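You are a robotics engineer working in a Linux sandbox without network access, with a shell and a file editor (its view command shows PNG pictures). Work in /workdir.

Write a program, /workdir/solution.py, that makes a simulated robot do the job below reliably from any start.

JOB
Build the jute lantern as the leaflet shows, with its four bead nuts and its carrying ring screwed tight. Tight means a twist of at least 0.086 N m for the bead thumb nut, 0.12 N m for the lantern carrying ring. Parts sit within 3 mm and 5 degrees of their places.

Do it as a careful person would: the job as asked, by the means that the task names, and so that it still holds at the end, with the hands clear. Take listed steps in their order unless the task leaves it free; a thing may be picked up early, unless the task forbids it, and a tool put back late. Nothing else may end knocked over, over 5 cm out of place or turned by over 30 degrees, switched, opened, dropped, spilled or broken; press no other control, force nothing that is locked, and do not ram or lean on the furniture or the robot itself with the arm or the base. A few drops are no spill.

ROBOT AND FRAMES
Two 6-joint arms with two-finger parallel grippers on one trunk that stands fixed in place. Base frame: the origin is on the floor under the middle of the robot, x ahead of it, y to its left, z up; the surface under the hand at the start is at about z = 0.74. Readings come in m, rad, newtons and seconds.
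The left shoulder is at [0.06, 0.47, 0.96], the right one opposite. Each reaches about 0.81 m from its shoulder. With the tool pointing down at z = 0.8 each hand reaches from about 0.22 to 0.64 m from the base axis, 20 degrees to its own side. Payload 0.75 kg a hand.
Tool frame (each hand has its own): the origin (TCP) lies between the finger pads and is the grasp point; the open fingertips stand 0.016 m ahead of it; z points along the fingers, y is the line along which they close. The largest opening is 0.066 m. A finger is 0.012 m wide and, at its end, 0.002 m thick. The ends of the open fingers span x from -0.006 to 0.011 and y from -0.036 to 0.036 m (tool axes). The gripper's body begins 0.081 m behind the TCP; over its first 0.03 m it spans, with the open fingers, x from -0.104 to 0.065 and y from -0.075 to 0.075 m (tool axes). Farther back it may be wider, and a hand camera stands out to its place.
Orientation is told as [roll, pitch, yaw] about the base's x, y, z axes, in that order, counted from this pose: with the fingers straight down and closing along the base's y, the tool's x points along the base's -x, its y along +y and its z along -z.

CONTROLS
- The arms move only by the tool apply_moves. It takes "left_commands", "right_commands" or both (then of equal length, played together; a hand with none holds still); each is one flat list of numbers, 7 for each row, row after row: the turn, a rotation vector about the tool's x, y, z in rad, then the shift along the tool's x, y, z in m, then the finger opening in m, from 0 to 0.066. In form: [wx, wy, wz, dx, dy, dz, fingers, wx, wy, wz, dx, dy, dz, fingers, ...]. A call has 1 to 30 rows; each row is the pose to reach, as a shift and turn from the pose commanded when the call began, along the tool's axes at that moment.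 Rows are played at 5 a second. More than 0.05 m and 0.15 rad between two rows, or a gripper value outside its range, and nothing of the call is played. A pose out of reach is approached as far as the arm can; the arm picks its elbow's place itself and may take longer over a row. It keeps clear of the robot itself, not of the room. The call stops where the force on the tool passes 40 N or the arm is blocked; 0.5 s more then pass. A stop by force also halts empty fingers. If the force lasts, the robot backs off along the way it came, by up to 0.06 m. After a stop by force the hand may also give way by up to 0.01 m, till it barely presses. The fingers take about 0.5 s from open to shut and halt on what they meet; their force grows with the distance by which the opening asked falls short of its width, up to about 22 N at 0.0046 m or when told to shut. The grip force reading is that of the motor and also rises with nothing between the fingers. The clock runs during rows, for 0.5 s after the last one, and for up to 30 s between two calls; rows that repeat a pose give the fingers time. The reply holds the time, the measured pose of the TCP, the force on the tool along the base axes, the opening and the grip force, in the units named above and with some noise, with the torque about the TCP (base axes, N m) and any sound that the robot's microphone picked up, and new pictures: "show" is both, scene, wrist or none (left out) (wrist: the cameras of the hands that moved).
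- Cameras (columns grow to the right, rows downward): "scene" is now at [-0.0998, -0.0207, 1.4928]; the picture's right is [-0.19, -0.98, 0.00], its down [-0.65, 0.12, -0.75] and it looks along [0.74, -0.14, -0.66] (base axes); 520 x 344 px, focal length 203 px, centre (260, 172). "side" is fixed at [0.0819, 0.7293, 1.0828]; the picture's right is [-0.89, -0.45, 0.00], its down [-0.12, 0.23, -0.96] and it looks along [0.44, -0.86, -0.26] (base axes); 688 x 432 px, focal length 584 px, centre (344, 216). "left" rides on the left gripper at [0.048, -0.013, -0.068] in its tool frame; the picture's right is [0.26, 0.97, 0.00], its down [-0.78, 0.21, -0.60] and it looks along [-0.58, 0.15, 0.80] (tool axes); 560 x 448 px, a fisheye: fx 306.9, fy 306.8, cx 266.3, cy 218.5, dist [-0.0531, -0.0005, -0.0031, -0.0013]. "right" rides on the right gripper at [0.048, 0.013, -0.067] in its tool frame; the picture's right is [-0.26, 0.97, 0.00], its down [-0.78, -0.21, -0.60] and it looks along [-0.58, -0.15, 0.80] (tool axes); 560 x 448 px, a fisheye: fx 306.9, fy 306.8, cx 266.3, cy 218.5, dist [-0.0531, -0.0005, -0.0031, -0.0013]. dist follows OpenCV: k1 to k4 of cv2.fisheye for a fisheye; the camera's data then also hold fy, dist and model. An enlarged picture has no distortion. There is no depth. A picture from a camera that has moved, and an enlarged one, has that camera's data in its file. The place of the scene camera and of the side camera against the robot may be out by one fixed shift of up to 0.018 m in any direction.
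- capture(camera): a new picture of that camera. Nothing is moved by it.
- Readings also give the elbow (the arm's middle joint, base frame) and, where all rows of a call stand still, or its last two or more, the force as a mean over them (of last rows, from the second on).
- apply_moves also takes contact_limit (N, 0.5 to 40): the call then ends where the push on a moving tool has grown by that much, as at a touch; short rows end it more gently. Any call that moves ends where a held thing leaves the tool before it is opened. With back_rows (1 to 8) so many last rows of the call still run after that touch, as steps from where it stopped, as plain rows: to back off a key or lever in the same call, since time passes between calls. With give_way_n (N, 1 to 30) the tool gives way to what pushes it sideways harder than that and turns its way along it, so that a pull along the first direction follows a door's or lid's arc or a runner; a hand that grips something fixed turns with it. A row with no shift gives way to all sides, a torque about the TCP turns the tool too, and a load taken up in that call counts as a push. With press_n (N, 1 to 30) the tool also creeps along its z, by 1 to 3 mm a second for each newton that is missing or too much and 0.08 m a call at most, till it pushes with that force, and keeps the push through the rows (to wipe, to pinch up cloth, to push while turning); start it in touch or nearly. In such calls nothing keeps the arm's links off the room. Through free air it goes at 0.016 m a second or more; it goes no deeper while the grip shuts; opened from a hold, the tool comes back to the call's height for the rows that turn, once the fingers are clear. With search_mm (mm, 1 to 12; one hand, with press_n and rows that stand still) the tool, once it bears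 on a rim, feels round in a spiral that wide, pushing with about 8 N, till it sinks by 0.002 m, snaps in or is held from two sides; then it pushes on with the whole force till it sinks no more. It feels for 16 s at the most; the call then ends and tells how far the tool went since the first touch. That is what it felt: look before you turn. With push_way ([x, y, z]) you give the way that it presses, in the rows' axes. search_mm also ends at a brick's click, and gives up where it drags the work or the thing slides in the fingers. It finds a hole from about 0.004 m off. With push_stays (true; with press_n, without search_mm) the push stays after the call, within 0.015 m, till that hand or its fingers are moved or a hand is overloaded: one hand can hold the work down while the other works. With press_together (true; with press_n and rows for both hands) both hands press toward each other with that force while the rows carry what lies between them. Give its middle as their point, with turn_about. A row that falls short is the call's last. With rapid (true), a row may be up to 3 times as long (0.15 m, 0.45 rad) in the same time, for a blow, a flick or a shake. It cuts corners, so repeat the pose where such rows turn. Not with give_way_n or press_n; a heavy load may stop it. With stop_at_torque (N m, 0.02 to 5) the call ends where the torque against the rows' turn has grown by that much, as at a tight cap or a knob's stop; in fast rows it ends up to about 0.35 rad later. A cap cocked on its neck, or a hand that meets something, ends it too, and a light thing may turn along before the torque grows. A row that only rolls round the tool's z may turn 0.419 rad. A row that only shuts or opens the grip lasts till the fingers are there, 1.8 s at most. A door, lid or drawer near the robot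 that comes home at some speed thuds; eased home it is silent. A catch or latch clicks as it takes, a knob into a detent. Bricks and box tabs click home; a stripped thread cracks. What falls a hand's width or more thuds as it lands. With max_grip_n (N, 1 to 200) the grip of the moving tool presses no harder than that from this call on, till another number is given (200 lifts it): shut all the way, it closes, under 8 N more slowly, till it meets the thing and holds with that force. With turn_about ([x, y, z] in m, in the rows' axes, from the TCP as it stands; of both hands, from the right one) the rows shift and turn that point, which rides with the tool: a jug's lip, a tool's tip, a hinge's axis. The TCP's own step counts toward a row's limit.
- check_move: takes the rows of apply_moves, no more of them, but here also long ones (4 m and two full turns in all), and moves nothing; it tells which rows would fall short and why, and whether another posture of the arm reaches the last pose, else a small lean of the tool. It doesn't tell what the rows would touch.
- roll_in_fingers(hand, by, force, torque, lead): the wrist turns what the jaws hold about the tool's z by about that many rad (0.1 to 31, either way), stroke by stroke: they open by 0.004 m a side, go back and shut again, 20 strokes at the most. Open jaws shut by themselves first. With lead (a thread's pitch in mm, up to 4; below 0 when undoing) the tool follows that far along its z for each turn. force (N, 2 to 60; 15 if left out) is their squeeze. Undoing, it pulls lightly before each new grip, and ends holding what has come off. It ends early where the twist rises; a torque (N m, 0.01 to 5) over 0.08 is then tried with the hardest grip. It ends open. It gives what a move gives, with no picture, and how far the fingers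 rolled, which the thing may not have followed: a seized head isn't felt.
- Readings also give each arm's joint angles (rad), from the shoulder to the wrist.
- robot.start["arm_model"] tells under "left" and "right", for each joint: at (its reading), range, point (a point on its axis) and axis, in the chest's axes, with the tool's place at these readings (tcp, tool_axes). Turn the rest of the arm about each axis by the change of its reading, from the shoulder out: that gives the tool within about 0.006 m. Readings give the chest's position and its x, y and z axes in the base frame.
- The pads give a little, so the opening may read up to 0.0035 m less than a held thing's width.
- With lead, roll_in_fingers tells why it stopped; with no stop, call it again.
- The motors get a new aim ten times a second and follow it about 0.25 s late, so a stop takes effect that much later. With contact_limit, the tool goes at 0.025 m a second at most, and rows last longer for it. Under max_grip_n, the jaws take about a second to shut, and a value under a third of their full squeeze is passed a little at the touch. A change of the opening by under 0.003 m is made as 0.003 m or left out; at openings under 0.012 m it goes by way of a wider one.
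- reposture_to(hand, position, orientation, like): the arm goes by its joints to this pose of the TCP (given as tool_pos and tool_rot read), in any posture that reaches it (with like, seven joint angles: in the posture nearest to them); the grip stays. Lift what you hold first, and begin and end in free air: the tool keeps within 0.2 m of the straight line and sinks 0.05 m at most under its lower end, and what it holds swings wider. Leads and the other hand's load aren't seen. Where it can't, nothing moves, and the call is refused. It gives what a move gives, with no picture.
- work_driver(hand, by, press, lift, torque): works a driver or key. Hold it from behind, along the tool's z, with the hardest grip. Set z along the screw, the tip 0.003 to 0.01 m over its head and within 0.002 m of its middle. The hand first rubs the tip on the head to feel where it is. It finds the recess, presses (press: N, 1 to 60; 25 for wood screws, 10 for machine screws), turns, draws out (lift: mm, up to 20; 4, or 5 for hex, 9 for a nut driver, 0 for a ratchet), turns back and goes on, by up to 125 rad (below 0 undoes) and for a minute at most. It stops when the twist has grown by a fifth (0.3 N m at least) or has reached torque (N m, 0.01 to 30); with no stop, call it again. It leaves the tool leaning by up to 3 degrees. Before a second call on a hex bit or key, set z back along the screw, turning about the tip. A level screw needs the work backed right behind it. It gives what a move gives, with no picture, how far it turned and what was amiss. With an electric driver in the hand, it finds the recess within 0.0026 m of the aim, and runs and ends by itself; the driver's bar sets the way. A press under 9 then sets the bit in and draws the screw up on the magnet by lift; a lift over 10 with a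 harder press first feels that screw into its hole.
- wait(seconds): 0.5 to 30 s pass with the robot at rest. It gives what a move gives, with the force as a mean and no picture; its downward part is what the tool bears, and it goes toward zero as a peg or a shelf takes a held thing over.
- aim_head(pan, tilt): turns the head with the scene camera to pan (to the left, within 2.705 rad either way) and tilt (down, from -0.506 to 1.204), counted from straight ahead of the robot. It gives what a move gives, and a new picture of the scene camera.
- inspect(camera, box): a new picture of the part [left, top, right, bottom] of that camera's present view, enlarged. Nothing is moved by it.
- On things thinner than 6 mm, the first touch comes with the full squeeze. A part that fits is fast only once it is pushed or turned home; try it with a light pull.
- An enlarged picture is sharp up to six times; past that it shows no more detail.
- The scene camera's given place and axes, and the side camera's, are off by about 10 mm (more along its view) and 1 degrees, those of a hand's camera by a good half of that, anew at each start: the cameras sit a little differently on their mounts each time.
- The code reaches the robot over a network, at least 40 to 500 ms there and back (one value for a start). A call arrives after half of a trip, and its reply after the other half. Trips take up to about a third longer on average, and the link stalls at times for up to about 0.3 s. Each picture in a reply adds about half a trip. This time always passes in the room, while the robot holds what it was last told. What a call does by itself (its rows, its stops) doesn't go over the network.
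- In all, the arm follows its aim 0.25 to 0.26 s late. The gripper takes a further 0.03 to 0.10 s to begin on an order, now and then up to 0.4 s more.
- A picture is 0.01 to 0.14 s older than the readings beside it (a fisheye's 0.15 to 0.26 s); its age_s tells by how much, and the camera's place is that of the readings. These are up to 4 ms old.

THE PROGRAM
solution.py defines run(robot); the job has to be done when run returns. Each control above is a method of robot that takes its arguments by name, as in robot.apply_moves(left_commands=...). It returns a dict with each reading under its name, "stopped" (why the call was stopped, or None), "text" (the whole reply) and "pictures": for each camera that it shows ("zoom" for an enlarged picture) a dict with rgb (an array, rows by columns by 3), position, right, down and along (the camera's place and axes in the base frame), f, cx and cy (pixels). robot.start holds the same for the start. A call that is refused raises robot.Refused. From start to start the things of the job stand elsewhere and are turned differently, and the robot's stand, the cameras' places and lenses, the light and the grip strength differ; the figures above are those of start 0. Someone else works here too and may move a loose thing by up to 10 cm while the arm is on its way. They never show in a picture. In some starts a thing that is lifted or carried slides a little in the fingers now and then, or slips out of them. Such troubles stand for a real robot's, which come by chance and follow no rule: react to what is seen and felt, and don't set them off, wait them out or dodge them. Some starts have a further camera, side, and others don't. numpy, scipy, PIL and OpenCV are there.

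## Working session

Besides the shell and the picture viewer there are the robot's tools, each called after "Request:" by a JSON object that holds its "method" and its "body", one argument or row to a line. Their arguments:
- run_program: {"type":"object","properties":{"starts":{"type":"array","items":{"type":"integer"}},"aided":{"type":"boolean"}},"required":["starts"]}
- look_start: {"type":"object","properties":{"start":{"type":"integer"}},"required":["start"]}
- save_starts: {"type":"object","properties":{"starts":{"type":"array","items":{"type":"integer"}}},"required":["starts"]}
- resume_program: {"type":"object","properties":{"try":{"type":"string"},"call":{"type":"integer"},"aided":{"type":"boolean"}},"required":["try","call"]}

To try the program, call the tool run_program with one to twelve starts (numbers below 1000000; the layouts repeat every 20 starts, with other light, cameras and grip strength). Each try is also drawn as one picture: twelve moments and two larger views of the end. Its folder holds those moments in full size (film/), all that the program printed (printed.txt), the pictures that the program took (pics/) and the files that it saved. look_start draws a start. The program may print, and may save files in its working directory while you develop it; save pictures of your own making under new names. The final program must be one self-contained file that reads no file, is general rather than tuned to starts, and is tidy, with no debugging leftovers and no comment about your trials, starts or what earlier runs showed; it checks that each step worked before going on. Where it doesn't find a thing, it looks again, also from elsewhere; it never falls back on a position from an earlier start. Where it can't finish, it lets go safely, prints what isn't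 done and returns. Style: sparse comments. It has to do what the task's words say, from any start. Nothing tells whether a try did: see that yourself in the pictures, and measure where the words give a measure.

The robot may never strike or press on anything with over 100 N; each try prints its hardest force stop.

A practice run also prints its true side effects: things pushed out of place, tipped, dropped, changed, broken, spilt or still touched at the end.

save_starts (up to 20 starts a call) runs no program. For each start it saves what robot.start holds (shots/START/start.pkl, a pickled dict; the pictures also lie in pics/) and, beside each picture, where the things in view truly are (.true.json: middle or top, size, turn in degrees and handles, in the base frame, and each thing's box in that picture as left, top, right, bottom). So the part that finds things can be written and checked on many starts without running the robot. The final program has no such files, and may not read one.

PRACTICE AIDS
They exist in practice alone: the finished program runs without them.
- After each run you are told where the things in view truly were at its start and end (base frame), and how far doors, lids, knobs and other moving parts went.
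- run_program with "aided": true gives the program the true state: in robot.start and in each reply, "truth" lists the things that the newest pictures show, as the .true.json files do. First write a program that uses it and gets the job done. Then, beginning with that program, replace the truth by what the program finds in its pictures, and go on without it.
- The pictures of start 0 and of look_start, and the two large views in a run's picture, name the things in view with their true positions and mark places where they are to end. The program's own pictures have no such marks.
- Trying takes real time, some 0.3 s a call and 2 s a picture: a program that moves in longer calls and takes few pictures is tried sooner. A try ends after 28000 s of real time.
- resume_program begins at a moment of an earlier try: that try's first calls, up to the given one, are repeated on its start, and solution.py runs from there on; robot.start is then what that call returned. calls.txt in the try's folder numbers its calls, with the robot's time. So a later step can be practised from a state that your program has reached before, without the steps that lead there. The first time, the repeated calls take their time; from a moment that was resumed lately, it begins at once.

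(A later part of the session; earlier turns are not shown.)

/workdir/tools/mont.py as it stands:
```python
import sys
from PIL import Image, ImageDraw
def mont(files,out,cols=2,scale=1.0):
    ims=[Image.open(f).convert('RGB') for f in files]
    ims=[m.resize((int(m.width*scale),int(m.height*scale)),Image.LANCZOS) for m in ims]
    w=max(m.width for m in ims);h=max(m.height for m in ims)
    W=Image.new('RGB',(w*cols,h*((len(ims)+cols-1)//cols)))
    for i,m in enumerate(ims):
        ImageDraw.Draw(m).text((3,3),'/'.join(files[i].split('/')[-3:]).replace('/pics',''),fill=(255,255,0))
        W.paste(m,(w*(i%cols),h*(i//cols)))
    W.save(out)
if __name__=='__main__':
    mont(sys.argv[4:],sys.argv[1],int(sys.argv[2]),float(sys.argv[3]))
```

```bash
cd /workdir; n=$(grep -n "ARC ring" runs/024_start150/log.txt | tail -1 | cut -d: -f1); sed -n "$((n-28)),\$p" runs/024_start150/log.txt | cut -c1-200
```

```text
[1497 2391s] look223 q=0.81 r[ 0.    0.    0.   -0.03  0.02 -0.01] s[ 0.    0.    0.    0.01  0.05 -0.01] base [-2.06  0.13 -0.5 ] 0.1s
[1497 2391s]     ring 0.76/134 p[  0.75   1.2  187.24] lean[-0.02  0.25] yaw17.6 d [-0.06  0.03  0.67  0.15 -0.58  0.1 ]
[1497 2391s] STROKE turns 5.62 height 0.48 tight False felt 0 over 0.00
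[1499 2395s] shut gap 38.9 F 15.7 f [ 8.2  5.3 -0.2] m [ 0.11 -0.12  0.  ]
[1500 2396s]    turn -295.90 twist -0.02 False gap 38.9 F 16.9 f [-4.5 -2.6  0.7] m [-0.05  0.14  0.02] lag [-4.02 -8.72 -1.97  0.02 -5.88 11.53]
[1501 2397s]    turn -305.64 twist -0.03 False gap 38.9 F 16.8 f [11.7  8.3  2.1] m [-0.05  0.15  0.03] lag [ -3.87 -46.08   5.74   0.84  -5.25   8.64]
[1502 2398s]    turn -315.38 twist -0.02 False gap 38.9 F 16.4 f [-7.1 -4.7 -0.6] m [ 0.08 -0.25  0.02] lag [-4.03 -3.62 -1.39  1.74 -2.95 12.38]
[1503 2400s]    turn -325.12 twist -0.04 False gap 38.9 F 15.8 f [-0.2  0.5  3.1] m [-0.19  0.17  0.04] lag [-2.2  -6.32  2.72 -0.14 -5.75  9.23]
[1504 2400s]    turn -334.86 twist -0.03 False gap 38.9 F 16.3 f [11.8  6.4  2.6] m [-0.14  0.13  0.03] lag [  1.46 -44.54   3.88   2.82  -3.46   7.55]
[1505 2402s]    turn -344.60 twist -0.04 False gap 38.9 F 17.0 f [-1.2 -0.8  2.5] m [-0.14  0.06  0.04] lag [-4.12 -2.97 -2.19  1.71 -2.08 10.35]
[1506 2403s]    turn -354.34 twist -0.01 False gap 38.9 F 16.0 f [2.  0.8 4.1] m [-0.08  0.13  0.01] lag [-3.01 -4.61  6.91  1.2  -3.45  9.46]
[1507 2404s]    turn -364.08 twist -0.04 False gap 38.9 F 16.3 f [10.2  5.3  2.3] m [-0.04  0.13  0.04] lag [  2.12 -46.16   6.97   3.29  -6.2   11.25]
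[1508 2405s]    turn -373.82 twist -0.11 False gap 38.9 F 16.3 f [ 7.3  4.7 -0.4] m [ 0.   -0.19  0.11] lag [ -3.15 -47.13   8.72   3.51  -8.06  15.36]
[1509 2406s]    turn -383.56 twist -0.18 False gap 38.9 F 16.7 f [5.8 0.6 0. ] m [ 0.05 -0.14  0.18] lag [  2.55 -45.84   5.81   2.34  -5.67  20.9 ]
[1510 2407s]    turn -393.30 twist -0.34 False gap 38.9 F 16.4 f [ 5.9  2.8 -0.2] m [ 0.04 -0.16  0.34] lag [  1.38 -47.43   8.61   4.73  -8.4   30.63]
[1514 2412s] look224 q=0.83 r[ 0.    0.01  0.    0.02 -0.03  0.03] s[-0.    0.    0.    0.02  0.04  0.01] base [-2.26 -0.13 -0.64] 0.1s
[1514 2412s]     ring 0.77/158 p[  0.5    1.19 186.85] lean[-0.16  0.17] yaw-122.0 d [ 0.02 -0.1   2.89 -0.14 -0.39  0.01]
[1514 2412s] STROKE turns 6.02 height 0.09 tight True felt 1 over 0.00
[1517 2417s] shut gap 38.6 F 16.6 f [-8.9 -6.1  0.4] m [ 0.19 -0.14  0.02]
[1518 2418s]    turn -225.74 twist -0.20 False gap 38.0 F 15.4 f [8.8 7.6 1.4] m [-0.1  0.1  0.2] lag [ -7.14 -50.19  10.42   0.71  -8.87  21.88]
[1519 2420s] STOPPED stopped in row 2 (right hand): the held thing left the tool; the commanded pose is now the measured one
[1520 2421s]    turn -237.41 twist 0.20 True gap 16.5 F 15.1 f [5.6 5.3 3.9] m [-0.15 -0.05 -0.2 ] lag [ -0.89 -24.76  -2.57   1.57   0.27 -10.68]
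[1524 2424s] look225 q=0.41 r[-0.   -0.01 -0.    0.04 -0.04 -0.02] s[ 0.    0.    0.    0.01  0.05 -0.01] base [-1.9  -0.02 -1.05] 0.2s
[1524 2424s]     ring 0.43/152 p[  0.28   0.94 186.47] lean[-0.16  0.08] yaw-129.1 d [ 0.09 -0.07 14.29 -0.11 -0.5  -0.32]
[1524 2424s] STROKE turns 6.08 height -0.29 tight True felt 2 over 0.00
[1527 2430s] shut gap 0.0 F 5.8 f [-8.6 -6.  -2.8] m [ 0.13 -0.15 -0.02]
[1527 2430s] TROUBLE Trouble('the grip missed the ring')
[1531 2436s] look226 q=0.77 s[-0.02 -0.   -0.01  0.08 -0.02 -0.05] base [-0.2  -0.59 -0.1 ] 0.1s
[1531 2436s] ARC ring right 0.00 132.00 -84.00
[1534 2438s] look227 q=0.83 r[ 0.01  0.    0.   -0.01  0.01 -0.03] base [-0.11 -0.15 -1.65] 0.2s
[1534 2438s]     ring 0.58/157 p[ -0.12   0.56 186.15] lean[-0.5  -0.15] yaw-128.7 d [ 0.35 -0.44 -1.33  0.03 -1.43 -0.32]
[1539 2446s] shut gap 36.5 F 17.0 f [-8.5 -6.   0.2] m [ 0.19 -0.21 -0.05]
[1540 2448s] STOPPED stopped in row 2 (right hand): the held thing left the tool; the commanded pose is now the measured one
[1541 2449s]    turn 121.65 twist 0.01 True gap 7.5 F 17.7 f [0.6 2.6 1.7] m [-0.14  0.02 -0.01] lag [ -0.5  -23.35  -6.43   1.18   0.59  -1.02]
[1545 2452s] look228 q=0.83 r[-0.    0.    0.   -0.02 -0.03  0.02] s[-0.    0.   -0.    0.02  0.01  0.06] base [-0.4  -0.59 -1.45] 0.1s
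[1545 2452s]     ring 0.51/162 p[ -0.04   0.48 186.96] lean[-0.16  0.17] yaw-131.3 d [ 0.01 -0.08  7.77 -0.34  0.04  0.21]
[1545 2452s] STROKE turns 6.11 height 0.22 tight True felt 1 over 0.01
[1547 2456s] shut gap 4.6 F 21.1 f [-1.3 -1.3  0.5] m [ 0.01 -0.23 -0.03]
[1548 2458s]    turn 122.26 twist -0.03 False gap 4.6 F 21.1 f [1.  0.3 6.5] m [-0.07  0.16  0.03] lag [-3.09 -0.85  4.07  2.87 -6.59  9.31]
[1549 2459s]    turn 112.52 twist -0.07 False gap 4.6 F 21.0 f [-5.1 -3.8  1.9] m [-0.15  0.23  0.07] lag [ -3.09   2.09 -14.51   1.95  -1.9   12.28]
[1550 2460s]    turn 102.78 twist -0.03 False gap 4.6 F 21.1 f [-10.   -6.3  -0.1] m [-0.08 -0.19  0.03] lag [ -2.18   0.94 -13.26   2.15   4.58  10.27]
[1551 2461s]    turn 93.04 twist 0.01 False gap 4.6 F 21.3 f [-6.5 -4.9  0.8] m [-0.05 -0.08 -0.01] lag [ 0.6  -2.46 -7.38  0.06 -1.66 14.32]
[1552 2462s]    turn 83.30 twist -0.09 False gap 4.6 F 20.9 f [3.5 1.1 6.9] m [-0.16  0.2   0.09] lag [ 0.58 -0.02  2.35 -0.01 -3.82 12.32]
[1553 2463s]    turn 73.56 twist -0.19 False gap 4.6 F 20.6 f [-6.7 -5.1  0.1] m [-0.06  0.16  0.19] lag [ -0.88   0.41 -12.51   2.01  -0.45  15.66]
[1557 2466s] look229 q=0.83 r[ 0.   -0.   -0.    0.03  0.03 -0.  ] s[-0.    0.   -0.    0.    0.01  0.  ] base [-1.55 -0.64 -1.39] 0.1s
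[1557 2466s]     ring 0.56/118 p[ -0.04   0.48 186.79] lean[-0.06  0.2 ] yaw163.7 d [-0.   -0.02 -6.55  0.1  -0.17 -0.02]
[1557 2466s] STROKE turns 6.27 height 0.03 tight True felt 2 over 0.17
[1559 2470s] shut gap 4.1 F 20.6 f [-8.8 -6.1  0.1] m [ 0.21 -0.18  0.1 ]
[1560 2471s]    turn 65.02 twist -0.26 False gap 4.1 F 20.8 f [-6.5 -4.8 -0.3] m [-0.26  0.22  0.26] lag [ -2.57  -1.98 -13.64   3.22  -4.3   25.03]
[1563 2472s] look230 q=0.82 r[-0.    0.    0.   -0.05  0.01  0.  ] s[-0.    0.   -0.   -0.02  0.   -0.  ] base [-1.73 -0.68 -1.24] 0.1s
[1563 2472s]     ring 0.58/114 p[  0.21   0.56 186.56] lean[-0.01  0.15] yaw155.2 d [ 0.04  0.05  1.2   0.35 -0.13 -0.2 ]
[1563 2472s] STROKE turns 6.30 height -0.19 tight True felt 3 over 0.20
[1566 2478s] CHECKPOINT 17
[1568 2484s] look231 q=0.74 s[-0.   -0.   -0.    0.03 -0.01  0.01] base [-0.86  0.33 -0.69] 0.1s
[1569 2484s] look232 q=0.72 s[-0.01  0.   -0.    0.03  0.07 -0.  ] base [-0.45  0.18 -0.87] 0.1s
[1569 2484s]     roof 0.79/319 p[ -0.09   0.8  119.34] lean[ 0.22 -0.06] yaw-91.3 d [ 0.25  0.27 -0.96 -0.96 -0.37 -0.01]
[1569 2484s] FINAL roof 0.79 0.79 0.41 0.34
[1570 2484s] look233 q=0.80 s[0.   0.   0.   0.05 0.03 0.01] base [-0.44  0.13 -0.91] 0.0s
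[1570 2484s]     ring 0.61/59 p[  0.7    0.36 186.29] lean[0.19 0.02] yaw156.4 d [ 0.12  0.2  -0.08 -0.32 -0.57 -0.27]
[1570 2484s] FINAL ring 0.61 0.68 -6.45 0.09
```

```bash
cd /workdir; python3 tools/mont.py /tmp/m.png 1 0.7 runs/024_start150/looks/224.jpg runs/024_start150/looks/225.jpg runs/024_start150/looks/228.jpg runs/024_start150/looks/230.jpg
```

```text
(no output)
```

View /tmp/m.png

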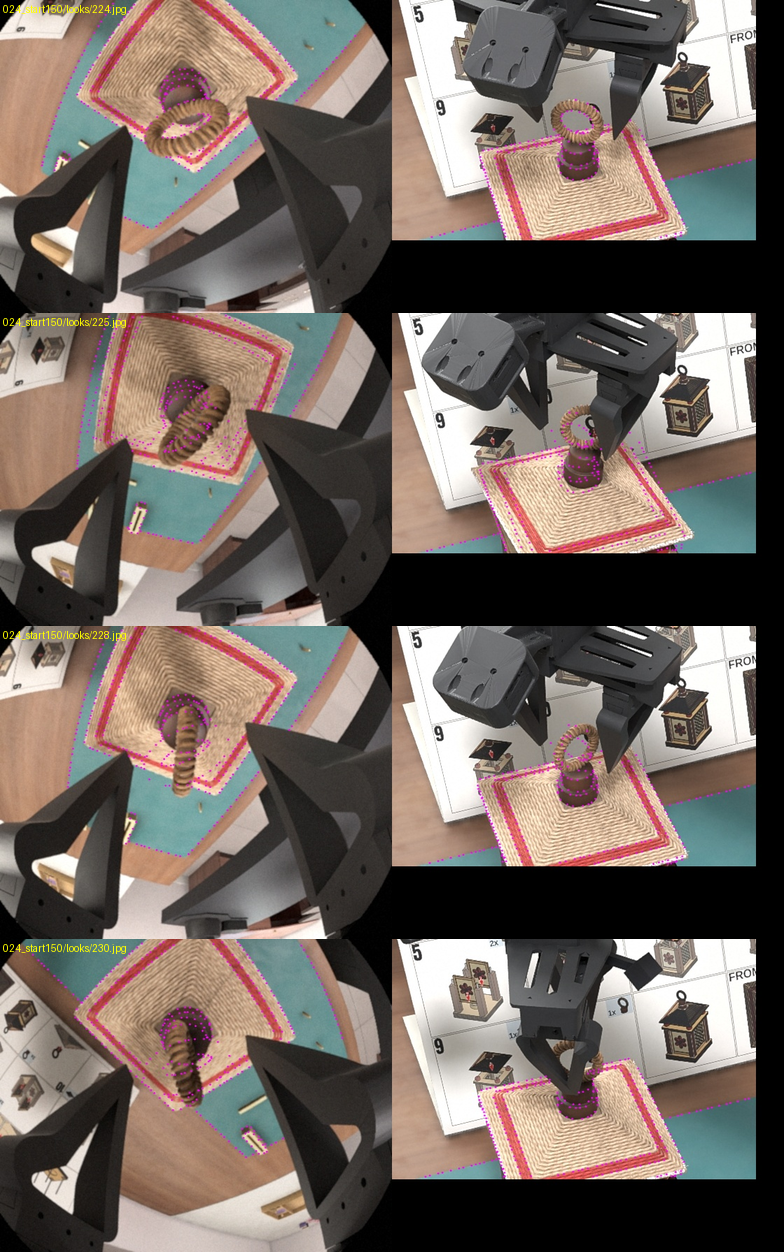

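```bash
cd /workdir; cat src/c_vision.py; sed -n 1,147p src/a_geom.py
```

```text
# ---------------------------------------------------------------- matching shapes to pictures

class Body:
    """A thing or a camera: its pose in the kit's frame and how unsure that is."""

    def __init__(self, name, T, shape=None, cov=None):
        self.name, self.T, self.shape, self.cov = name, T, shape, cov
        self.riders, self.label, self.shown = [], None, 1.0

    @property
    def p(self):
        return self.T[:3, 3]


def given_pose(picture):
    return squared(frame(np.c_[picture['right'], picture['down'], picture['along']], picture['position']))


class Lens:
    def __init__(self, picture):
        self.f = vec(picture['f'], picture.get('fy', picture['f']))
        self.centre = vec(picture['cx'], picture['cy']) - 0.5
        self.dist = np.array(picture['dist'], float) if picture.get('model') == 'fisheye' else None
        self.size = vec(*picture['rgb'].shape[1::-1])

    def bend(self, angle):
        return angle * (1 + sum(k * angle ** (2 * i + 2) for i, k in enumerate(self.dist)))

    def project(self, local):
        if self.dist is None:
            return local[:, :2] / np.maximum(local[:, 2:], 1e-4) * self.f + self.centre
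        angle = np.minimum(np.arctan2(norm(local[:, :2], axis=1), local[:, 2]), 1.45)
        return unit(local[:, :2]) * self.bend(angle)[:, None] * self.f + self.centre

    def rays(self, pixels):
        flat = (pixels - self.centre) / self.f
        if self.dist is None:
            return unit(np.c_[flat, np.ones(len(flat))])
        angles = np.linspace(0, 1.45, 600)
        angle = np.interp(norm(flat, axis=1), self.bend(angles), angles)[:, None]
        return np.c_[unit(flat) * np.sin(angle), np.cos(angle)]

    def shows(self, pixels, margin=3):
        inside = np.all((pixels > margin) & (pixels < self.size - 1 - margin), axis=1)
        return inside if self.dist is None else inside & (norm((pixels - self.centre) / self.f, axis=1) < 0.96)


def tones(rgb):
    r, g, b = np.moveaxis(np.log((rgb.astype(np.float32) + 10) / 180), -1, 0)
    return np.stack([(r + g + b) / 3, r - g, (r + g) / 2 - b], -1)


class View:
    def __init__(self, picture, camera):
        self.camera, self.lens, self.rgb = camera, Lens(picture), picture['rgb']
        self.levels = {}

    def level(self, k):
        if k not in self.levels:
            self.levels = {k: cv2.GaussianBlur(self.rgb.astype(np.float32), (0, 0), 0.6 * k)}
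        return self.levels[k]

    def project(self, points):
        return self.lens.project(carry(inv(self.camera.T), np.atleast_2d(points)))

    def sample(self, points):
        return cv2.remap(self.rgb, self.project(points)[None].astype(np.float32), None, cv2.INTER_LINEAR)[0]

    def rays(self, pixels):
        return self.lens.rays(np.atleast_2d(pixels)) @ self.camera.T[:3, :3].T

    def on_level(self, pixels, z):
        rays = self.rays(pixels)
        return self.camera.p + rays * ((z - self.camera.p[2]) / np.minimum(rays[:, 2], -1e-3))[:, None]


def cast(eye, rays, things):
    """For each ray: distance, index of the thing hit, paint and upward part of the normal."""
    n = len(rays)
    depth, owner, paint, rise = np.full(n, 9.0), np.full(n, -1), np.zeros(n, int), np.zeros(n)

    def near(origin, ways, middle, radius):
        gap = middle - origin
        rest = gap @ gap - radius ** 2
        return np.flatnonzero(ways @ gap > np.sqrt(rest)) if rest > 0 else np.arange(len(ways))

    for k, thing in enumerate(things):
        shape, R = thing.shape, thing.T[:3, :3]
        some = near(eye, rays, R @ shape.middle + thing.p, shape.radius)
        if not len(some):
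            continue
        origin, ways = (eye - thing.p) @ R, rays[some] @ R
        for planes, paints, middle, radius, _, _ in shape.solids:
            few = near(origin, ways, middle, radius)
            if not len(few):
                continue
            slope = ways[few] @ planes[:, :3].T
            t = -(planes[:, :3] @ origin + planes[:, 3]) / np.where(slope == 0, 1e-12, slope)
            entering = np.where(slope < 0, t, -np.inf)
            face, enter = entering.argmax(1), entering.max(1)
            hit = (enter > 0.02) & (enter < np.where(slope >= 0, t, np.inf).min(1)) & (enter < depth[some[few]])
            i, face = some[few[hit]], face[hit]
            depth[i], owner[i], paint[i], rise[i] = enter[hit], k, paints[face], planes[face, :3] @ R[2]
    return depth, owner, paint, rise


def visible_edges(view, things, wanted, spacing):
    """Outline samples of the wanted things that this view shows, with the surfaces on their two sides."""
    eye, parts = view.camera.p, []
    for k, thing in enumerate(things):
        if thing in wanted:
            points, tangents, *rest = thing.shape.outline(carry(inv(thing.T), eye))
            parts.append([carry(thing.T, points), tangents @ thing.T[:3, :3].T, *rest, np.full(len(points), k)])
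    X, tangent, length, weight, rank, owner = (np.concatenate(p) for p in zip(*parts))
    uv = view.project(X)
    along = (view.project(X + tangent * 1e-5) - uv) / 1e-5
    distance = norm(X - eye, axis=1)
    keep = np.flatnonzero(view.lens.shows(uv) & (weight > 0) & (rank * spacing < norm(along, axis=1) * length)
                          & ((X - eye) @ view.camera.T[:3, 2] > 0.2 * distance))
    X, uv, weight, owner, distance = X[keep], uv[keep], weight[keep], owner[keep], distance[keep]
    normal = unit(along[keep]) @ vec([0, 1], [-1, 0])
    grain = distance / view.lens.f[0]
    aside = normal * np.maximum(0.8, 0.45 * MM / grain)[:, None]
    depth, hit, paint, rise = (a.reshape(2, -1) for a in cast(eye, view.rays(np.r_[uv - aside, uv + aside]), things))
    slack = 3.5 * MM + 4 * grain
    own = hit == owner
    seen = np.any(own & (np.abs(depth - distance) < 2 * slack), 0) & np.all(depth > distance - np.where(own, 2, 1) * slack, 0)
    seen &= np.any(depth > distance - 0.3 * MM - grain, 0) | ((depth[0] + depth[1]) / 2 > distance - slack / 3)
    flat = np.all(own, 0) & (paint[0] == paint[1]) & (np.abs(rise[0] - rise[1]) < 0.02) & (rise[0] > 0.7)
    seen &= ~flat | (np.abs(depth[0] - depth[1]) > slack)
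    X, uv, normal = X[seen], uv[seen], normal[seen]
    pull = np.stack([np.sum((view.project(X + EYE[i] * 1e-5) - uv) * normal, 1) for i in range(3)], 1) / 1e-5
    return dict(X=X, uv=uv, normal=normal, pull=pull, weight=weight[seen], owner=owner[seen],
                paint=paint[:, seen], rise=rise[:, seen])


def hue_match(seen, paint):
    expected = PALETTE[paint][:, None]
    bleach = np.clip((seen[..., 0] - 0.05) / 0.3, 0, 1) + 0.6 * np.clip((-1.2 - seen[..., 0]) / 0.7, 0, 1)
    hue = expected[..., 1:3]
    share = np.sum(seen[..., 1:] * hue, -1) / np.maximum(np.sum(hue * hue, -1), 1e-6)
    miss = seen[..., 1:] - hue * np.clip(share, 0.85 * (1 - bleach), 1.3)[..., None]
    return np.exp(-0.5 * np.sum(miss * miss, -1) / expected[..., 3] ** 2)


def edge_candidates(view, edges, scale, reach, count=4):
    """The likeliest places of each edge along its normal (pixels), and their strengths."""
    steps = np.arange(-reach - 3, reach + 4) * scale
    normal = edges['normal']
    colour = 0
    for side in (-1.5, 0, 1.5):
        middle = edges['uv'] + normal[:, ::-1] * [side * scale, -side * scale]
        grid = (middle[:, None] + normal[:, None] * steps[:, None]).astype(np.float32)
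        colour = colour + cv2.remap(view.level(scale), grid, None, cv2.INTER_LINEAR, borderMode=cv2.BORDER_REPLICATE) / 3
    profile = tones(colour)
    change = profile[:, 4:-2] - profile[:, 2:-4]
    size = norm(change * [1, 1.3, 1], axis=-1)
    paint = edges['paint']
    shade = PALETTE[paint, 0] + 0.35 * edges['rise']
    known = np.all(PALETTE[paint, 3] < 1, 0)
    contrast = np.where(known, shade[1] - shade[0], 0)[:, None]
    doubt = np.where(change[..., 0] * contrast < 0, np.clip(np.abs(contrast) / 0.3 - 0.9, 0, 1), 0)
    hue = np.where(known[:, None], PALETTE[paint[1], 1:3] - PALETTE[paint[0], 1:3], 0)
    hue_step = np.sum(change[..., 1:] * unit(hue)[:, None], -1)
    by_hue = norm(hue, axis=1)[:, None] > 0.55
    size = np.where(by_hue, 1.3 * np.maximum(hue_step, 0) + 0.2 * size, size)
    trust = (0.04 + hue_match(profile[:, :-6], paint[0]) * hue_match(profile[:, 6:], paint[1])) * (1 - 0.85 * doubt * ~by_hue)
    before, centre, after = size[:, :-2], size[:, 1:-1], size[:, 2:]
    strength = np.where((centre > before) & (centre >= after), centre ** 2 / (centre ** 2 + 0.006) * trust[:, 1:-1], 0)
    strength *= 0.4 + 0.6 * centre / np.maximum(centre.max(1, keepdims=True), 1e-6)
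    best = np.argsort(-strength, 1)[:, :count]
    rows = np.arange(len(best))[:, None]
    slope = colour[:, 2:] - colour[:, :-2]
    way = slope[rows, best + 3] / (colour[rows, best + 4] + 10) ** 2
    way = np.where(by_hue[..., None], (hue @ vec([1, -1, 0], [0.5, 0.5, -1]))[:, None] / (colour[rows, best + 4] + 10), way)
    near = np.sum(slope[rows[..., None], best[..., None] + np.arange(1, 6)] * way[:, :, None], -1)
    top = 1 + near[..., 1:4].argmax(-1)
    before, centre, after = (np.take_along_axis(near, top[..., None] + k, -1)[..., 0] for k in (-1, 0, 1))
    place = steps[best + 2 + top] + scale * np.clip(0.5 * (after - before) / np.maximum(2 * centre - before - after, 1e-9), -0.5, 0.5)
    return place, strength[rows, best]


def settle(J, place, strength, weight, width, mean, root, starts):
    """Annealed soft matching in units of the prior, from several starts; returns the best step and its information."""
    A = (J @ root / width[:, None]).astype(np.float32)
    place = ((place - (J @ mean)[:, None]) / width[:, None]).astype(np.float32)
    strength, weight, size = strength.astype(np.float32), weight.astype(np.float32), A.shape[1]
    z, loose = starts
    z = z.astype(np.float32)
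    pairs = (A[:, :, None] * A[:, None, :]).reshape(len(A), -1)
    for n, sigma in enumerate(np.r_[np.geomspace(max(loose, 1.0), 1.0, 7), 1.0, 1.0].astype(np.float32)):
        miss = place - (z @ A.T)[:, :, None]
        fitness = strength * np.exp(np.maximum(-0.5 * (miss / sigma) ** 2, -30))
        total = fitness.sum(2) + 0.12
        score = np.log(total / 0.12) @ weight * 0.25 - 0.5 * np.sum(z * z, 1)
        if n in (4, 8):
            order = np.argsort(-score)[:6 if n == 4 else 1]
            z, miss, fitness, total = z[order], miss[order], fitness[order], total[order]
        share = weight / total * 0.25 / sigma ** 2
        H = ((fitness.sum(2) * share) @ pairs).reshape(-1, size, size).astype(float) + np.eye(size)
        z = z + np.linalg.solve(H, (((fitness * miss).sum(2) * share) @ A - z)[..., None])[..., 0].astype(np.float32)
    return z[0].astype(float), H[0], 1 - 0.12 / total[0]


def fit(views, things, free, wanted=None, starts=24, rounds=4, spacing=7.0):
    """Moves the free bodies so that the outlines of the wanted things fall on the pictures' edges.

    Returns, for each wanted thing, the share of its visible outline that was found and the number of its samples.
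    """
    wanted = things if wanted is None else wanted
    prior = [body.T for body in free]
    groups = [[body] + [rider for rider in body.riders if rider not in free] for body in free]
    size = 6 * len(free)
    root = np.zeros((size, size))
    for k, body in enumerate(free):
        values, axes = np.linalg.eigh(body.cov)
        root[6 * k:6 * k + 6, 6 * k:6 * k + 6] = axes * np.sqrt(np.maximum(values, 1e-14))
    doubt, random, result = root, np.random.default_rng(0), {thing: (0.0, 0) for thing in wanted}
    for n in range(rounds):
        rows = []
        for view in views:
            edges = visible_edges(view, things, wanted, spacing * (1.5 if n == 0 and rounds > 2 else 1))
            if not len(edges['X']):
                continue
            J = np.zeros((len(edges['X']), size))
            for k, body in enumerate(free):
                sign = -1 if body is view.camera else np.isin(edges['owner'], [i for i, thing in enumerate(things) if thing in groups[k]])
                J[:, 6 * k:6 * k + 6] = np.c_[np.cross(edges['X'] - body.p, edges['pull']), edges['pull']] * np.reshape(sign, (-1, 1))
            unsure = np.percentile(norm(J @ doubt, axis=1), 75)
            scale = int(np.clip(round(unsure / 6), 1, 6))
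            place, strength = edge_candidates(view, edges, scale, int(np.clip(2.8 * unsure / scale + 5, 6, 26)))
            grain = norm(edges['pull'], axis=1) * MM
            width = np.hypot(0.8 * scale, 0.2 * grain)
            rows.append((J, place, strength, edges['weight'], width, edges['owner'], np.full(len(J), unsure) / width))
        if not rows:
            return result
        J, place, strength, weight, width, owner, loose = (np.concatenate(part) for part in zip(*rows))
        mean = np.concatenate([twist_between(body.T, T) for body, T in zip(free, prior)])
        loose = float(np.percentile(loose, 75))
        count = starts if n == 0 else max(starts // 4, 1) if loose > 2 else 1
        trial = random.normal(size=(count, size)) * 1.2
        trial[0] = 0
        z, H, found = settle(J, place, strength, weight, width, mean, root,
                             (np.linalg.solve(root, doubt @ trial.T - mean[:, None]).T, loose * (0.5 if count > 1 else 1)))
        step = mean + root @ z
        for k, body in enumerate(free):
            move = nudged(body.T, step[6 * k:6 * k + 6]) @ inv(body.T)
            for member in groups[k]:
                member.T = squared(move @ member.T)
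        values, axes = np.linalg.eigh(H)
        doubt = root @ axes * np.minimum(np.maximum(4 / np.sqrt(values), 0.3 ** (n + 1)), 1)
        result = {thing: (float(found[mine].mean()), int(mine.sum())) if mine.any() else (0.0, 0)
                  for thing in wanted for mine in [owner == things.index(thing)]}
        if loose < 2 and np.percentile(np.abs(J @ step) / width, 90) < 0.7:
            break
    cov = root @ np.linalg.solve(H, root.T)
    for k, body in enumerate(free):
        body.cov = cov[6 * k:6 * k + 6, 6 * k:6 * k + 6]
    return result

"""Builds the jute lantern: finds the kit, plans tilted grasps, and seats each part under the cameras."""
import copy
import itertools
from contextlib import suppress
from functools import partial

import cv2
import numpy as np
from scipy.sparse.csgraph import dijkstra
from scipy.spatial import ConvexHull
from scipy.spatial.transform import Rotation

MM = 1e-3
DEG = np.pi / 180
LAP = 2 * np.pi
UP = np.array([0.0, 0.0, 1.0])
EYE = np.eye(3)
norm = np.linalg.norm


class Trouble(Exception):
    """A step did not work out."""


class Stopped(Trouble):
    """The robot ended a move early."""


# ---------------------------------------------------------------- geometry

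def vec(*values):
    return np.array(values, float)


def first(items):
    return items[0]


def unit(v):
    return v / np.maximum(norm(v, axis=-1, keepdims=True), 1e-12)


def wrap(angle, period=LAP):
    return (angle + period / 2) % period - period / 2


def axis_turn(angle, i, j):
    angle = np.asarray(angle, float)
    R = np.zeros(angle.shape + (3, 3))
    R[..., 3 - i - j, 3 - i - j] = 1
    R[..., i, i] = R[..., j, j] = np.cos(angle)
    R[..., j, i] = np.sin(angle)
    R[..., i, j] = -R[..., j, i]
    return R


def rot_x(angle):
    return axis_turn(angle, 1, 2)


def rot_y(angle):
    return axis_turn(angle, 2, 0)


def rot_z(angle):
    return axis_turn(angle, 0, 1)


def turn(w):
    return Rotation.from_rotvec(w).as_matrix()


def turn_vector(R):
    return Rotation.from_matrix(R.reshape(-1, 3, 3)).as_rotvec().reshape(R.shape[:-1])


def shortest_turn(a, b):
    axis = np.cross(a, b)
    if norm(axis) < 1e-9:
        return EYE if a @ b > 0 else turn(np.pi * unit(np.cross(a, [0.3, 0.5, 0.8])))
    return turn(unit(axis) * np.arctan2(norm(axis), a @ b))


def frame(R=EYE, p=(0.0, 0.0, 0.0)):
    R, p = np.asarray(R, float), np.asarray(p, float)
    T = np.zeros(np.broadcast_shapes(R.shape[:-2], p.shape[:-1]) + (4, 4))
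    T[..., :3, :3] = R
    T[..., :3, 3] = p
    T[..., 3, 3] = 1
    return T


def at(x, y, z, yaw=0.0):
    return frame(rot_z(yaw), (x, y, z))


def inv(T):
    R = np.swapaxes(T[..., :3, :3], -1, -2)
    return frame(R, -(R @ T[..., :3, 3:])[..., 0])


def carry(T, points):
    return points @ np.swapaxes(T[..., :3, :3], -1, -2) + (T[..., None, :3, 3] if np.ndim(points) > 1 else T[:3, 3])


def shifted(T, step):
    return frame(T[..., :3, :3], T[..., :3, 3] + step)


def nudged(T, twist):
    return frame(turn(twist[:3]) @ T[:3, :3], T[:3, 3] + twist[3:])


def squared(T):
    u, _, v = np.linalg.svd(T[:3, :3])
    return frame(u @ v, T[:3, 3])


def twist_between(A, B):
    return np.concatenate([turn_vector(B[..., :3, :3] @ np.swapaxes(A[..., :3, :3], -1, -2)), (B - A)[..., :3, 3]], -1)


def between(A, B, shares):
    twist = np.outer(shares, twist_between(A, B))
    return frame(turn(twist[:, :3]) @ A[:3, :3], A[:3, 3] + twist[:, 3:])


def turned_about(T, R, point):
    return frame(R, point - R @ point) @ T


def spread(lean, yaw, side, height):
    return np.diag(vec(lean * DEG, lean * DEG, yaw * DEG, side * MM, side * MM, height * MM) ** 2)


def lean_of(T):
    return float(np.arccos(np.clip(T[2, 2], -1, 1)))


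def yaw_of(T):
    return float(np.arctan2(T[1, 0] - T[0, 1], T[0, 0] + T[1, 1]))


def circle(n, phase=0.0):
    a = (np.arange(n) + phase) * LAP / n
    return np.c_[np.cos(a), np.sin(a), np.zeros(n)]
```

```bash
cd /workdir; sed -n 1,260p src/b_shapes.py
```

```text
# ---------------------------------------------------------------- shapes (given in mm)

# Log brightness, red-green and yellow-blue of each surface, and how far its hue may stray.
COLOURS = dict(unknown=(0, 0, 0, 9), mat=(-0.45, -0.5, -0.27, 0.22), table=(-0.4, 0.29, 0.29, 0.18),
               wood=(0.1, 0.14, 0.4, 0.2), burnt=(-0.9, 0.2, 0.35, 0.3), walnut=(-0.7, 0.26, 0.18, 0.22),
               hollow=(-1.5, 0.15, 0.12, 0.3), pocket=(-0.3, 0.16, 0.46, 0.22), paper=(0.0, 0.03, 0.2, 0.45),
               jute=(-0.05, 0.16, 0.27, 0.22), red=(-0.6, 0.95, 0.5, 0.4), brass=(-0.3, 0.1, 0.7, 0.5),
               wax=(0.4, 0.02, 0.08, 0.2), steel=(0, 0, 0, 9), robot=(-1.3, 0.0, 0.0, 0.2), bore=(-2.0, 0.6, 0.35, 0.7),
               cord=(-0.35, 0.26, 0.38, 0.22))
PAINT = {name: i for i, name in enumerate(COLOURS)}
PALETTE = np.array(list(COLOURS.values()), float)


def packed(low, high, radius):
    """Spheres (x, y, z, r) that line a box."""
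    inset = np.minimum(0.7 * radius, (vec(*high) - low) / 2)
    axes = [np.linspace(a, b, int(np.ceil((b - a) / (1.3 * radius))) + 1) for a, b in zip(low + inset, high - inset)]
    return vec(*[(*p, radius) for p in itertools.product(*axes) if any(x in (a[0], a[-1]) for x, a in zip(p, axes))])


class Shape:
    """Convex solids, for hiding and for clearance, and the outline samples that pictures are matched to."""

    def __init__(self, step=1.5):
        self.step = step
        self.solids, self.rows, self.bead, self.rim_only = [], [], None, False

    def solid(self, corners, paint, side=None, hard=True):
        corners = np.array(corners, float) * MM
        planes = np.unique(ConvexHull(corners).equations.round(7), axis=0)
        paints = np.where(np.abs(planes[:, 2]) < 0.3, PAINT[side or paint], PAINT[paint])
        middle = (corners.min(0) + corners.max(0)) / 2
        self.solids.append((planes, paints, middle, norm(corners - middle, axis=1).max(), hard, corners))

    def block(self, low, high, paint, side=None, edges=True, hard=True, R=EYE):
        corners = np.array(list(itertools.product(*zip(low, high))), float) @ R.T
        self.solid(corners, paint, side, hard)
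        for i, j in itertools.combinations(range(8), 2):
            if edges and i ^ j in (1, 2, 4):
                self.line(corners[i], corners[j])

    def drum(self, radius, low, high, paint, centre=(0, 0), top=None, sides=20, hard=True, side=None):
        ring = circle(sides) * (1 + 1 / np.cos(np.pi / sides)) / 2
        self.solid(np.r_[ring * radius + [*centre, low], ring * (top or radius) + [*centre, high]], paint, side, hard)

    def samples(self, points, tangents, length, radius, weight):
        for r in ([radius, -radius] if radius else [0]):
            n = len(points)
            self.rows.append(np.c_[points * MM, tangents, np.full((n, 3), [length * MM, r * MM, weight])])

    def line(self, a, b, radius=0.0, weight=1.0, trim=0.8):
        a, b = vec(*a), vec(*b)
        length = norm(b - a)
        n = max(int(length / self.step + 0.013), 2)
        t = (trim + (np.arange(n)[:, None] + 0.5) / n * (length - 2 * trim)) / length
        self.samples(a + (b - a) * t, np.tile((b - a) / length, (n, 1)), length / n, radius, weight)

    def loop(self, corners, z, **kw):
        for a, b in zip(corners, corners[1:] + corners[:1]):
            self.line((*a, z), (*b, z), **kw)

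    def square(self, half, z, centre=(0, 0), **kw):
        self.loop([(centre[0] + i * half, centre[1] + j * half) for i, j in ((1, 1), (-1, 1), (-1, -1), (1, -1))], z, **kw)

    def round(self, radius, centre, tube=0.0, weight=1.0, R=EYE):
        n = max(int(LAP * radius / self.step), 16)
        ring = circle(n)
        self.samples(ring * radius @ R.T + centre, np.cross(UP, ring) @ R.T, LAP * radius / n, tube, weight)

    def finish(self, middle=None):
        self.rows = np.concatenate(self.rows) if self.rows else np.zeros((0, 9))
        self.rank = np.arange(len(self.rows)) * 0.618034 % 1
        self.corners = np.concatenate([s[5] for s in self.solids])
        self.middle = (self.corners.min(0) + self.corners.max(0)) / 2 if middle is None else middle * MM
        self.radius = norm(self.corners - self.middle, axis=1).max()
        self.width = np.abs(self.corners[:, :2]).max()
        self.spheres = packed(self.corners.min(0) / MM, self.corners.max(0) / MM, max(self.radius / MM / 8, 5)) * MM
        return self

    def squashed(self, way, factor):
        """A copy that is pressed together along this way."""
        A, shape = EYE + (factor - 1) * np.outer(way, way), copy.copy(self)
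        shape.rows, shape.solids = np.c_[self.rows[:, :3] @ A, unit(self.rows[:, 3:6] @ A), self.rows[:, 6:]], []
        for planes, paints, middle, radius, hard, corners in self.solids:
            planes = np.c_[planes[:, :3] @ np.linalg.inv(A), planes[:, 3]]
            shape.solids.append((planes / norm(planes[:, :3], axis=1, keepdims=True), paints, middle @ A, radius, hard, corners @ A))
        return shape

    def outline(self, eye):
        """Points, tangents, lengths, weights and ranks of the edges as seen from eye (the shape's own axes)."""
        points, tangents, radius = self.rows[:, :3].copy(), self.rows[:, 3:6], self.rows[:, 7:8]
        ray = eye - points
        ray -= tangents * np.sum(ray * tangents, 1, keepdims=True)
        sine = np.minimum(np.abs(radius) / np.maximum(norm(ray, axis=1, keepdims=True), 1e-6), 1)
        points += unit(ray) * sine * np.abs(radius) + np.cross(tangents, unit(ray)) * np.sqrt(1 - sine ** 2) * radius
        out = [points, tangents, self.rows[:, 6], self.rows[:, 8], self.rank]
        if self.rim_only:
            planes = self.solids[0][0]
            touches = np.abs(points @ planes[:, :3].T + planes[:, 3]) < 0.02 * MM
            facing = planes[:, :3] @ eye + planes[:, 3] > 0
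            out[3] = out[3] * (np.any(touches & facing, 1) & np.any(touches & ~facing, 1))
        if self.bead:
            view = unit(eye)
            ring = circle(48) @ shortest_turn(UP, view).T
            sine = min(9 * MM / norm(eye), 1)
            extra = [self.bead(ring * np.sqrt(1 - sine ** 2) + view * sine) * MM, np.cross(view, ring),
                     np.full(48, 1.3 * MM), np.ones(48), np.arange(48) * 0.618034 % 1]
            out = [np.concatenate(pair) for pair in zip(out, extra)]
        return out


CORNERS = [(1, 1), (-1, 1), (-1, -1), (1, -1)]
DIM = dict(rod=46.0, rod_r=2.35, rod_top=141.0, thread=122.0, base=61.8, deck=18.0, pocket=10.3, recess=25.6,
           cr_out=72.0, cr_in=63.0, cr_h=10.0, cr_l=39.0, cr_m=8.0, mat_x0=-190.0, mat_x1=129.0, mat_y=389.5, mat_t=9.0,
           st_l=48.0, st_w=11.1, st_h=16.0,
           post=10.0, post_h=106.0, groove=3.0, groove_in=5.7, bore=2.9,
           pan_w=39.5, pan_t=2.5, pan_h=98.0, pan_f=8.8, plate=61.9, plate_t=8.0, window=31.6, hole=3.0,
           roof=65.6, eave=30.0, eave_lo=26.3, peak=13.5, peak_z=55.5, band0=55.5, band1=49.0, knob=15.0, knob_z=67.0,
           stud=2.9, stud_z=77.0, plug=31.0,
           sock=25.0, sock_in=21.0, sock_h=18.0, sock_floor=3.0, wax=19.0, wax_h=39.0,
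           bead=10.65, bead_h=7.65, bead_n=3.5, bead_hole=2.95, ring=15.9, ring_t=3.9, ring_z=32.0, hub=12.0, hub_h=12.0)
# The stands, pegs and strips that are fixed to the mat.
HOLDERS = dict(panel=[(x, y, 2) for x in (-20, 80) for y in (-335, 335)], post=[(-130, y, 0) for y in (-200, -135, 135, 200)],
               plate=[(35, 190, 8)])


def make_bench(d):
    s = Shape(step=4)
    s.block((-230, -600, -40), (330, 600, -d['mat_t']), 'table', edges=False)
    s.block((d['mat_x0'], -d['mat_y'], -d['mat_t']), (d['mat_x1'], d['mat_y'], 0), 'mat', edges=False)
    outline = [(d['mat_x0'], -d['mat_y']), (d['mat_x1'], -d['mat_y']), (d['mat_x1'], d['mat_y']), (d['mat_x0'], d['mat_y'])]
    s.loop(outline, 0, weight=0.7)
    s.step = 2
    for x, y, _ in HOLDERS['panel']:
        s.block((x - d['st_w'], y - d['st_l'], 0), (x + d['st_w'], y + d['st_l'], d['st_h']), 'wood', edges=False)
        for z in (0, d['st_h']):
            s.loop([(x + i * d['st_w'], y + j * d['st_l']) for i, j in CORNERS], z, trim=3)
    for x, y, _ in HOLDERS['post']:
        s.drum(2, 0, 23, 'wood', (x, y), sides=6)
    for x, y, z in HOLDERS['plate']:
        for side in (y - 46.5, y + 46.5):
            s.block((x - 30, side - 4, 0), (x + 30, side + 4, z), 'wood', edges=False)
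    s.step = 1.5
    for k in range(4):
        for low, high in ((-d['cr_m'], d['cr_m']), (d['cr_l'], d['cr_out']), (-d['cr_out'], -d['cr_l'])):
            s.block((d['cr_in'], low, 0), (d['cr_out'], high, d['cr_h']), 'wood', R=rot_z(k * np.pi / 2))
    return s.finish()


def make_base(d):
    s = Shape()
    half, deck, w = d['base'], d['deck'], d['pocket']
    s.block((-half, -half, 0), (half, half, deck), 'wood', 'burnt', edges=False)
    s.square(half, deck, trim=5)
    s.square(half, 0, trim=5, weight=0.5)
    s.drum(d['recess'], deck - 1, deck + 0.02, 'pocket', hard=False)
    s.round(d['recess'], (0, 0, deck))
    for x, y in np.array(CORNERS) * d['rod']:
        s.block((x - w, y - w, deck - 1), (x + w, y + w, deck + 0.02), 'pocket', edges=False, hard=False)
        s.square(w, deck, (x, y))
        s.drum(d['rod_r'], deck, d['rod_top'], 'steel', (x, y), sides=10)
        s.line((x, y, deck), (x, y, d['thread']), d['rod_r'], weight=0.5)
        s.line((x, y, d['thread']), (x, y, d['rod_top']), d['rod_r'])
        s.round(2.0, (x, y, d['rod_top'] - 0.5))
    return s.finish()


def make_post(d):
    """Grooves face its +x and +y."""
    s = Shape()
    w, h, g, deep = d['post'], d['post_h'], d['groove'], d['groove_in']
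    s.block((-w, -w, 0), (w, w, h), 'walnut', edges=False)
    s.block((deep, -g, -0.02), (w + 0.02, g, h + 0.02), 'hollow', edges=False, hard=False)
    s.block((-g, deep, -0.02), (g, w + 0.02, h + 0.02), 'hollow', edges=False, hard=False)
    s.drum(d['bore'], -0.02, h + 0.02, 'hollow', sides=12, hard=False)
    section = [(-w, -w), (w, -w), (w, -g), (deep, -g), (deep, g), (w, g), (w, w), (g, w), (g, deep), (-g, deep), (-g, w), (-w, w)]
    for z in (0, h):
        s.loop(section, z, weight=1.5, trim=0.5)
        s.round(d['bore'], (0, 0, z))
    for x, y in section:
        if max(abs(x), abs(y)) == w:
            s.line((x, y, 0), (x, y, h), weight=1.0 if abs(x) == abs(y) else 0.5)
    return s.finish()


def make_panel(d):
    """Stands on its origin and faces along x."""
    s = Shape()
    t, w, h, f = d['pan_t'], d['pan_w'], d['pan_h'], d['pan_f']
    s.block((-t, -w, 0), (t, w, h), 'wood')
    s.block((-t - 0.02, f - w, f), (t + 0.02, w - f, h - f), 'paper', edges=False, hard=False)
    for x in (-t, t):
        field = [(x, f - w, f), (x, w - f, f), (x, w - f, h - f), (x, f - w, h - f)]
        for a, b in zip(field, field[1:] + field[:1]):
            s.line(a, b, weight=0.4)
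    return s.finish()


def make_plate(d):
    s = Shape()
    w, t, gap = d['plate'], d['plate_t'], d['window']
    for k, (i, j) in enumerate(CORNERS):
        s.block((gap, -w, 0), (w, w, t), 'wood', 'burnt', edges=False, R=rot_z(k * np.pi / 2))
        s.drum(d['hole'], -0.02, t + 0.02, 'hollow', (i * d['rod'], j * d['rod']), sides=12, hard=False)
        for z in (0, t):
            s.round(d['hole'], (i * d['rod'], j * d['rod'], z))
    for z in (0, t):
        s.square(w, z, trim=5)
        s.square(gap, z)
    return s.finish()


def make_roof(d):
    s = Shape()

    def level(half):
        z = d['eave'] + (d['peak_z'] - d['eave']) * (d['roof'] - half) / (d['roof'] - d['peak'])
        return [(i * half, j * half, z) for i, j in CORNERS]

    s.solid(level(d['roof']) + level(d['peak']) + [(x, y, d['eave_lo']) for x, y, _ in level(d['roof'])], 'jute')
    s.solid([(x, y, z + 0.05) for x, y, z in level(d['band0']) + level(d['band1'])], 'red', hard=False)
    s.block((-d['plug'], -d['plug'], 0), (d['plug'], d['plug'], d['eave_lo']), 'unknown', edges=False)
    s.square(d['roof'], d['eave'], trim=3)
    s.square(d['roof'], d['eave_lo'], trim=3, weight=0.6)
    for half in (d['band0'], d['band1']):
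        s.square(half, level(half)[0][2], trim=3, weight=0.6)
    s.drum(d['knob'], d['peak_z'], d['knob_z'], 'walnut')
    s.line((0, 0, d['peak_z']), (0, 0, d['knob_z']), d['knob'], weight=1.5)
    s.round(d['knob'], (0, 0, d['knob_z']), weight=1.5)
    s.round(d['knob'], (0, 0, d['peak_z']))
    s.drum(d['stud'], d['knob_z'], d['stud_z'], 'brass', sides=12)
    s.line((0, 0, d['knob_z']), (0, 0, d['stud_z']), d['stud'], weight=1.5)
    return s.finish()


def make_socket(d):
    s = Shape()
    s.drum(d['sock'], 0, d['sock_h'], 'brass', sides=28, side='steel', hard=False)
    s.drum(d['sock_in'], 0.1, d['sock_floor'], 'steel', sides=12)
    spokes = circle(16)
    for k in range(16):
        s.solid([spokes[j] * r + UP * z for j in (k - 1, k) for r in (d['sock_in'] + 0.2, d['sock'] - 0.2)
                 for z in (0.1, d['sock_h'] - 0.1)], 'steel')
    s.drum(d['sock_in'], 1, d['sock_h'] + 0.02, 'steel', sides=28, hard=False)
    s.line((0, 0, 0), (0, 0, d['sock_h']), d['sock'])
    for radius, z in ((d['sock'], 0), (d['sock'], d['sock_h']), (d['sock_in'], d['sock_h'])):
        s.round(radius, (0, 0, z))
    return s.finish()


def make_candle(d):
    s = Shape()
    s.drum(d['wax'], 0, d['wax_h'], 'wax', sides=24)
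    s.drum(3.5, d['wax_h'], 57, 'brass', top=1.5, sides=8)
    s.line((0, 0, 0), (0, 0, d['wax_h']), d['wax'])
    for z in (0, d['wax_h']):
        s.round(d['wax'], (0, 0, z))
    return s.finish()
```

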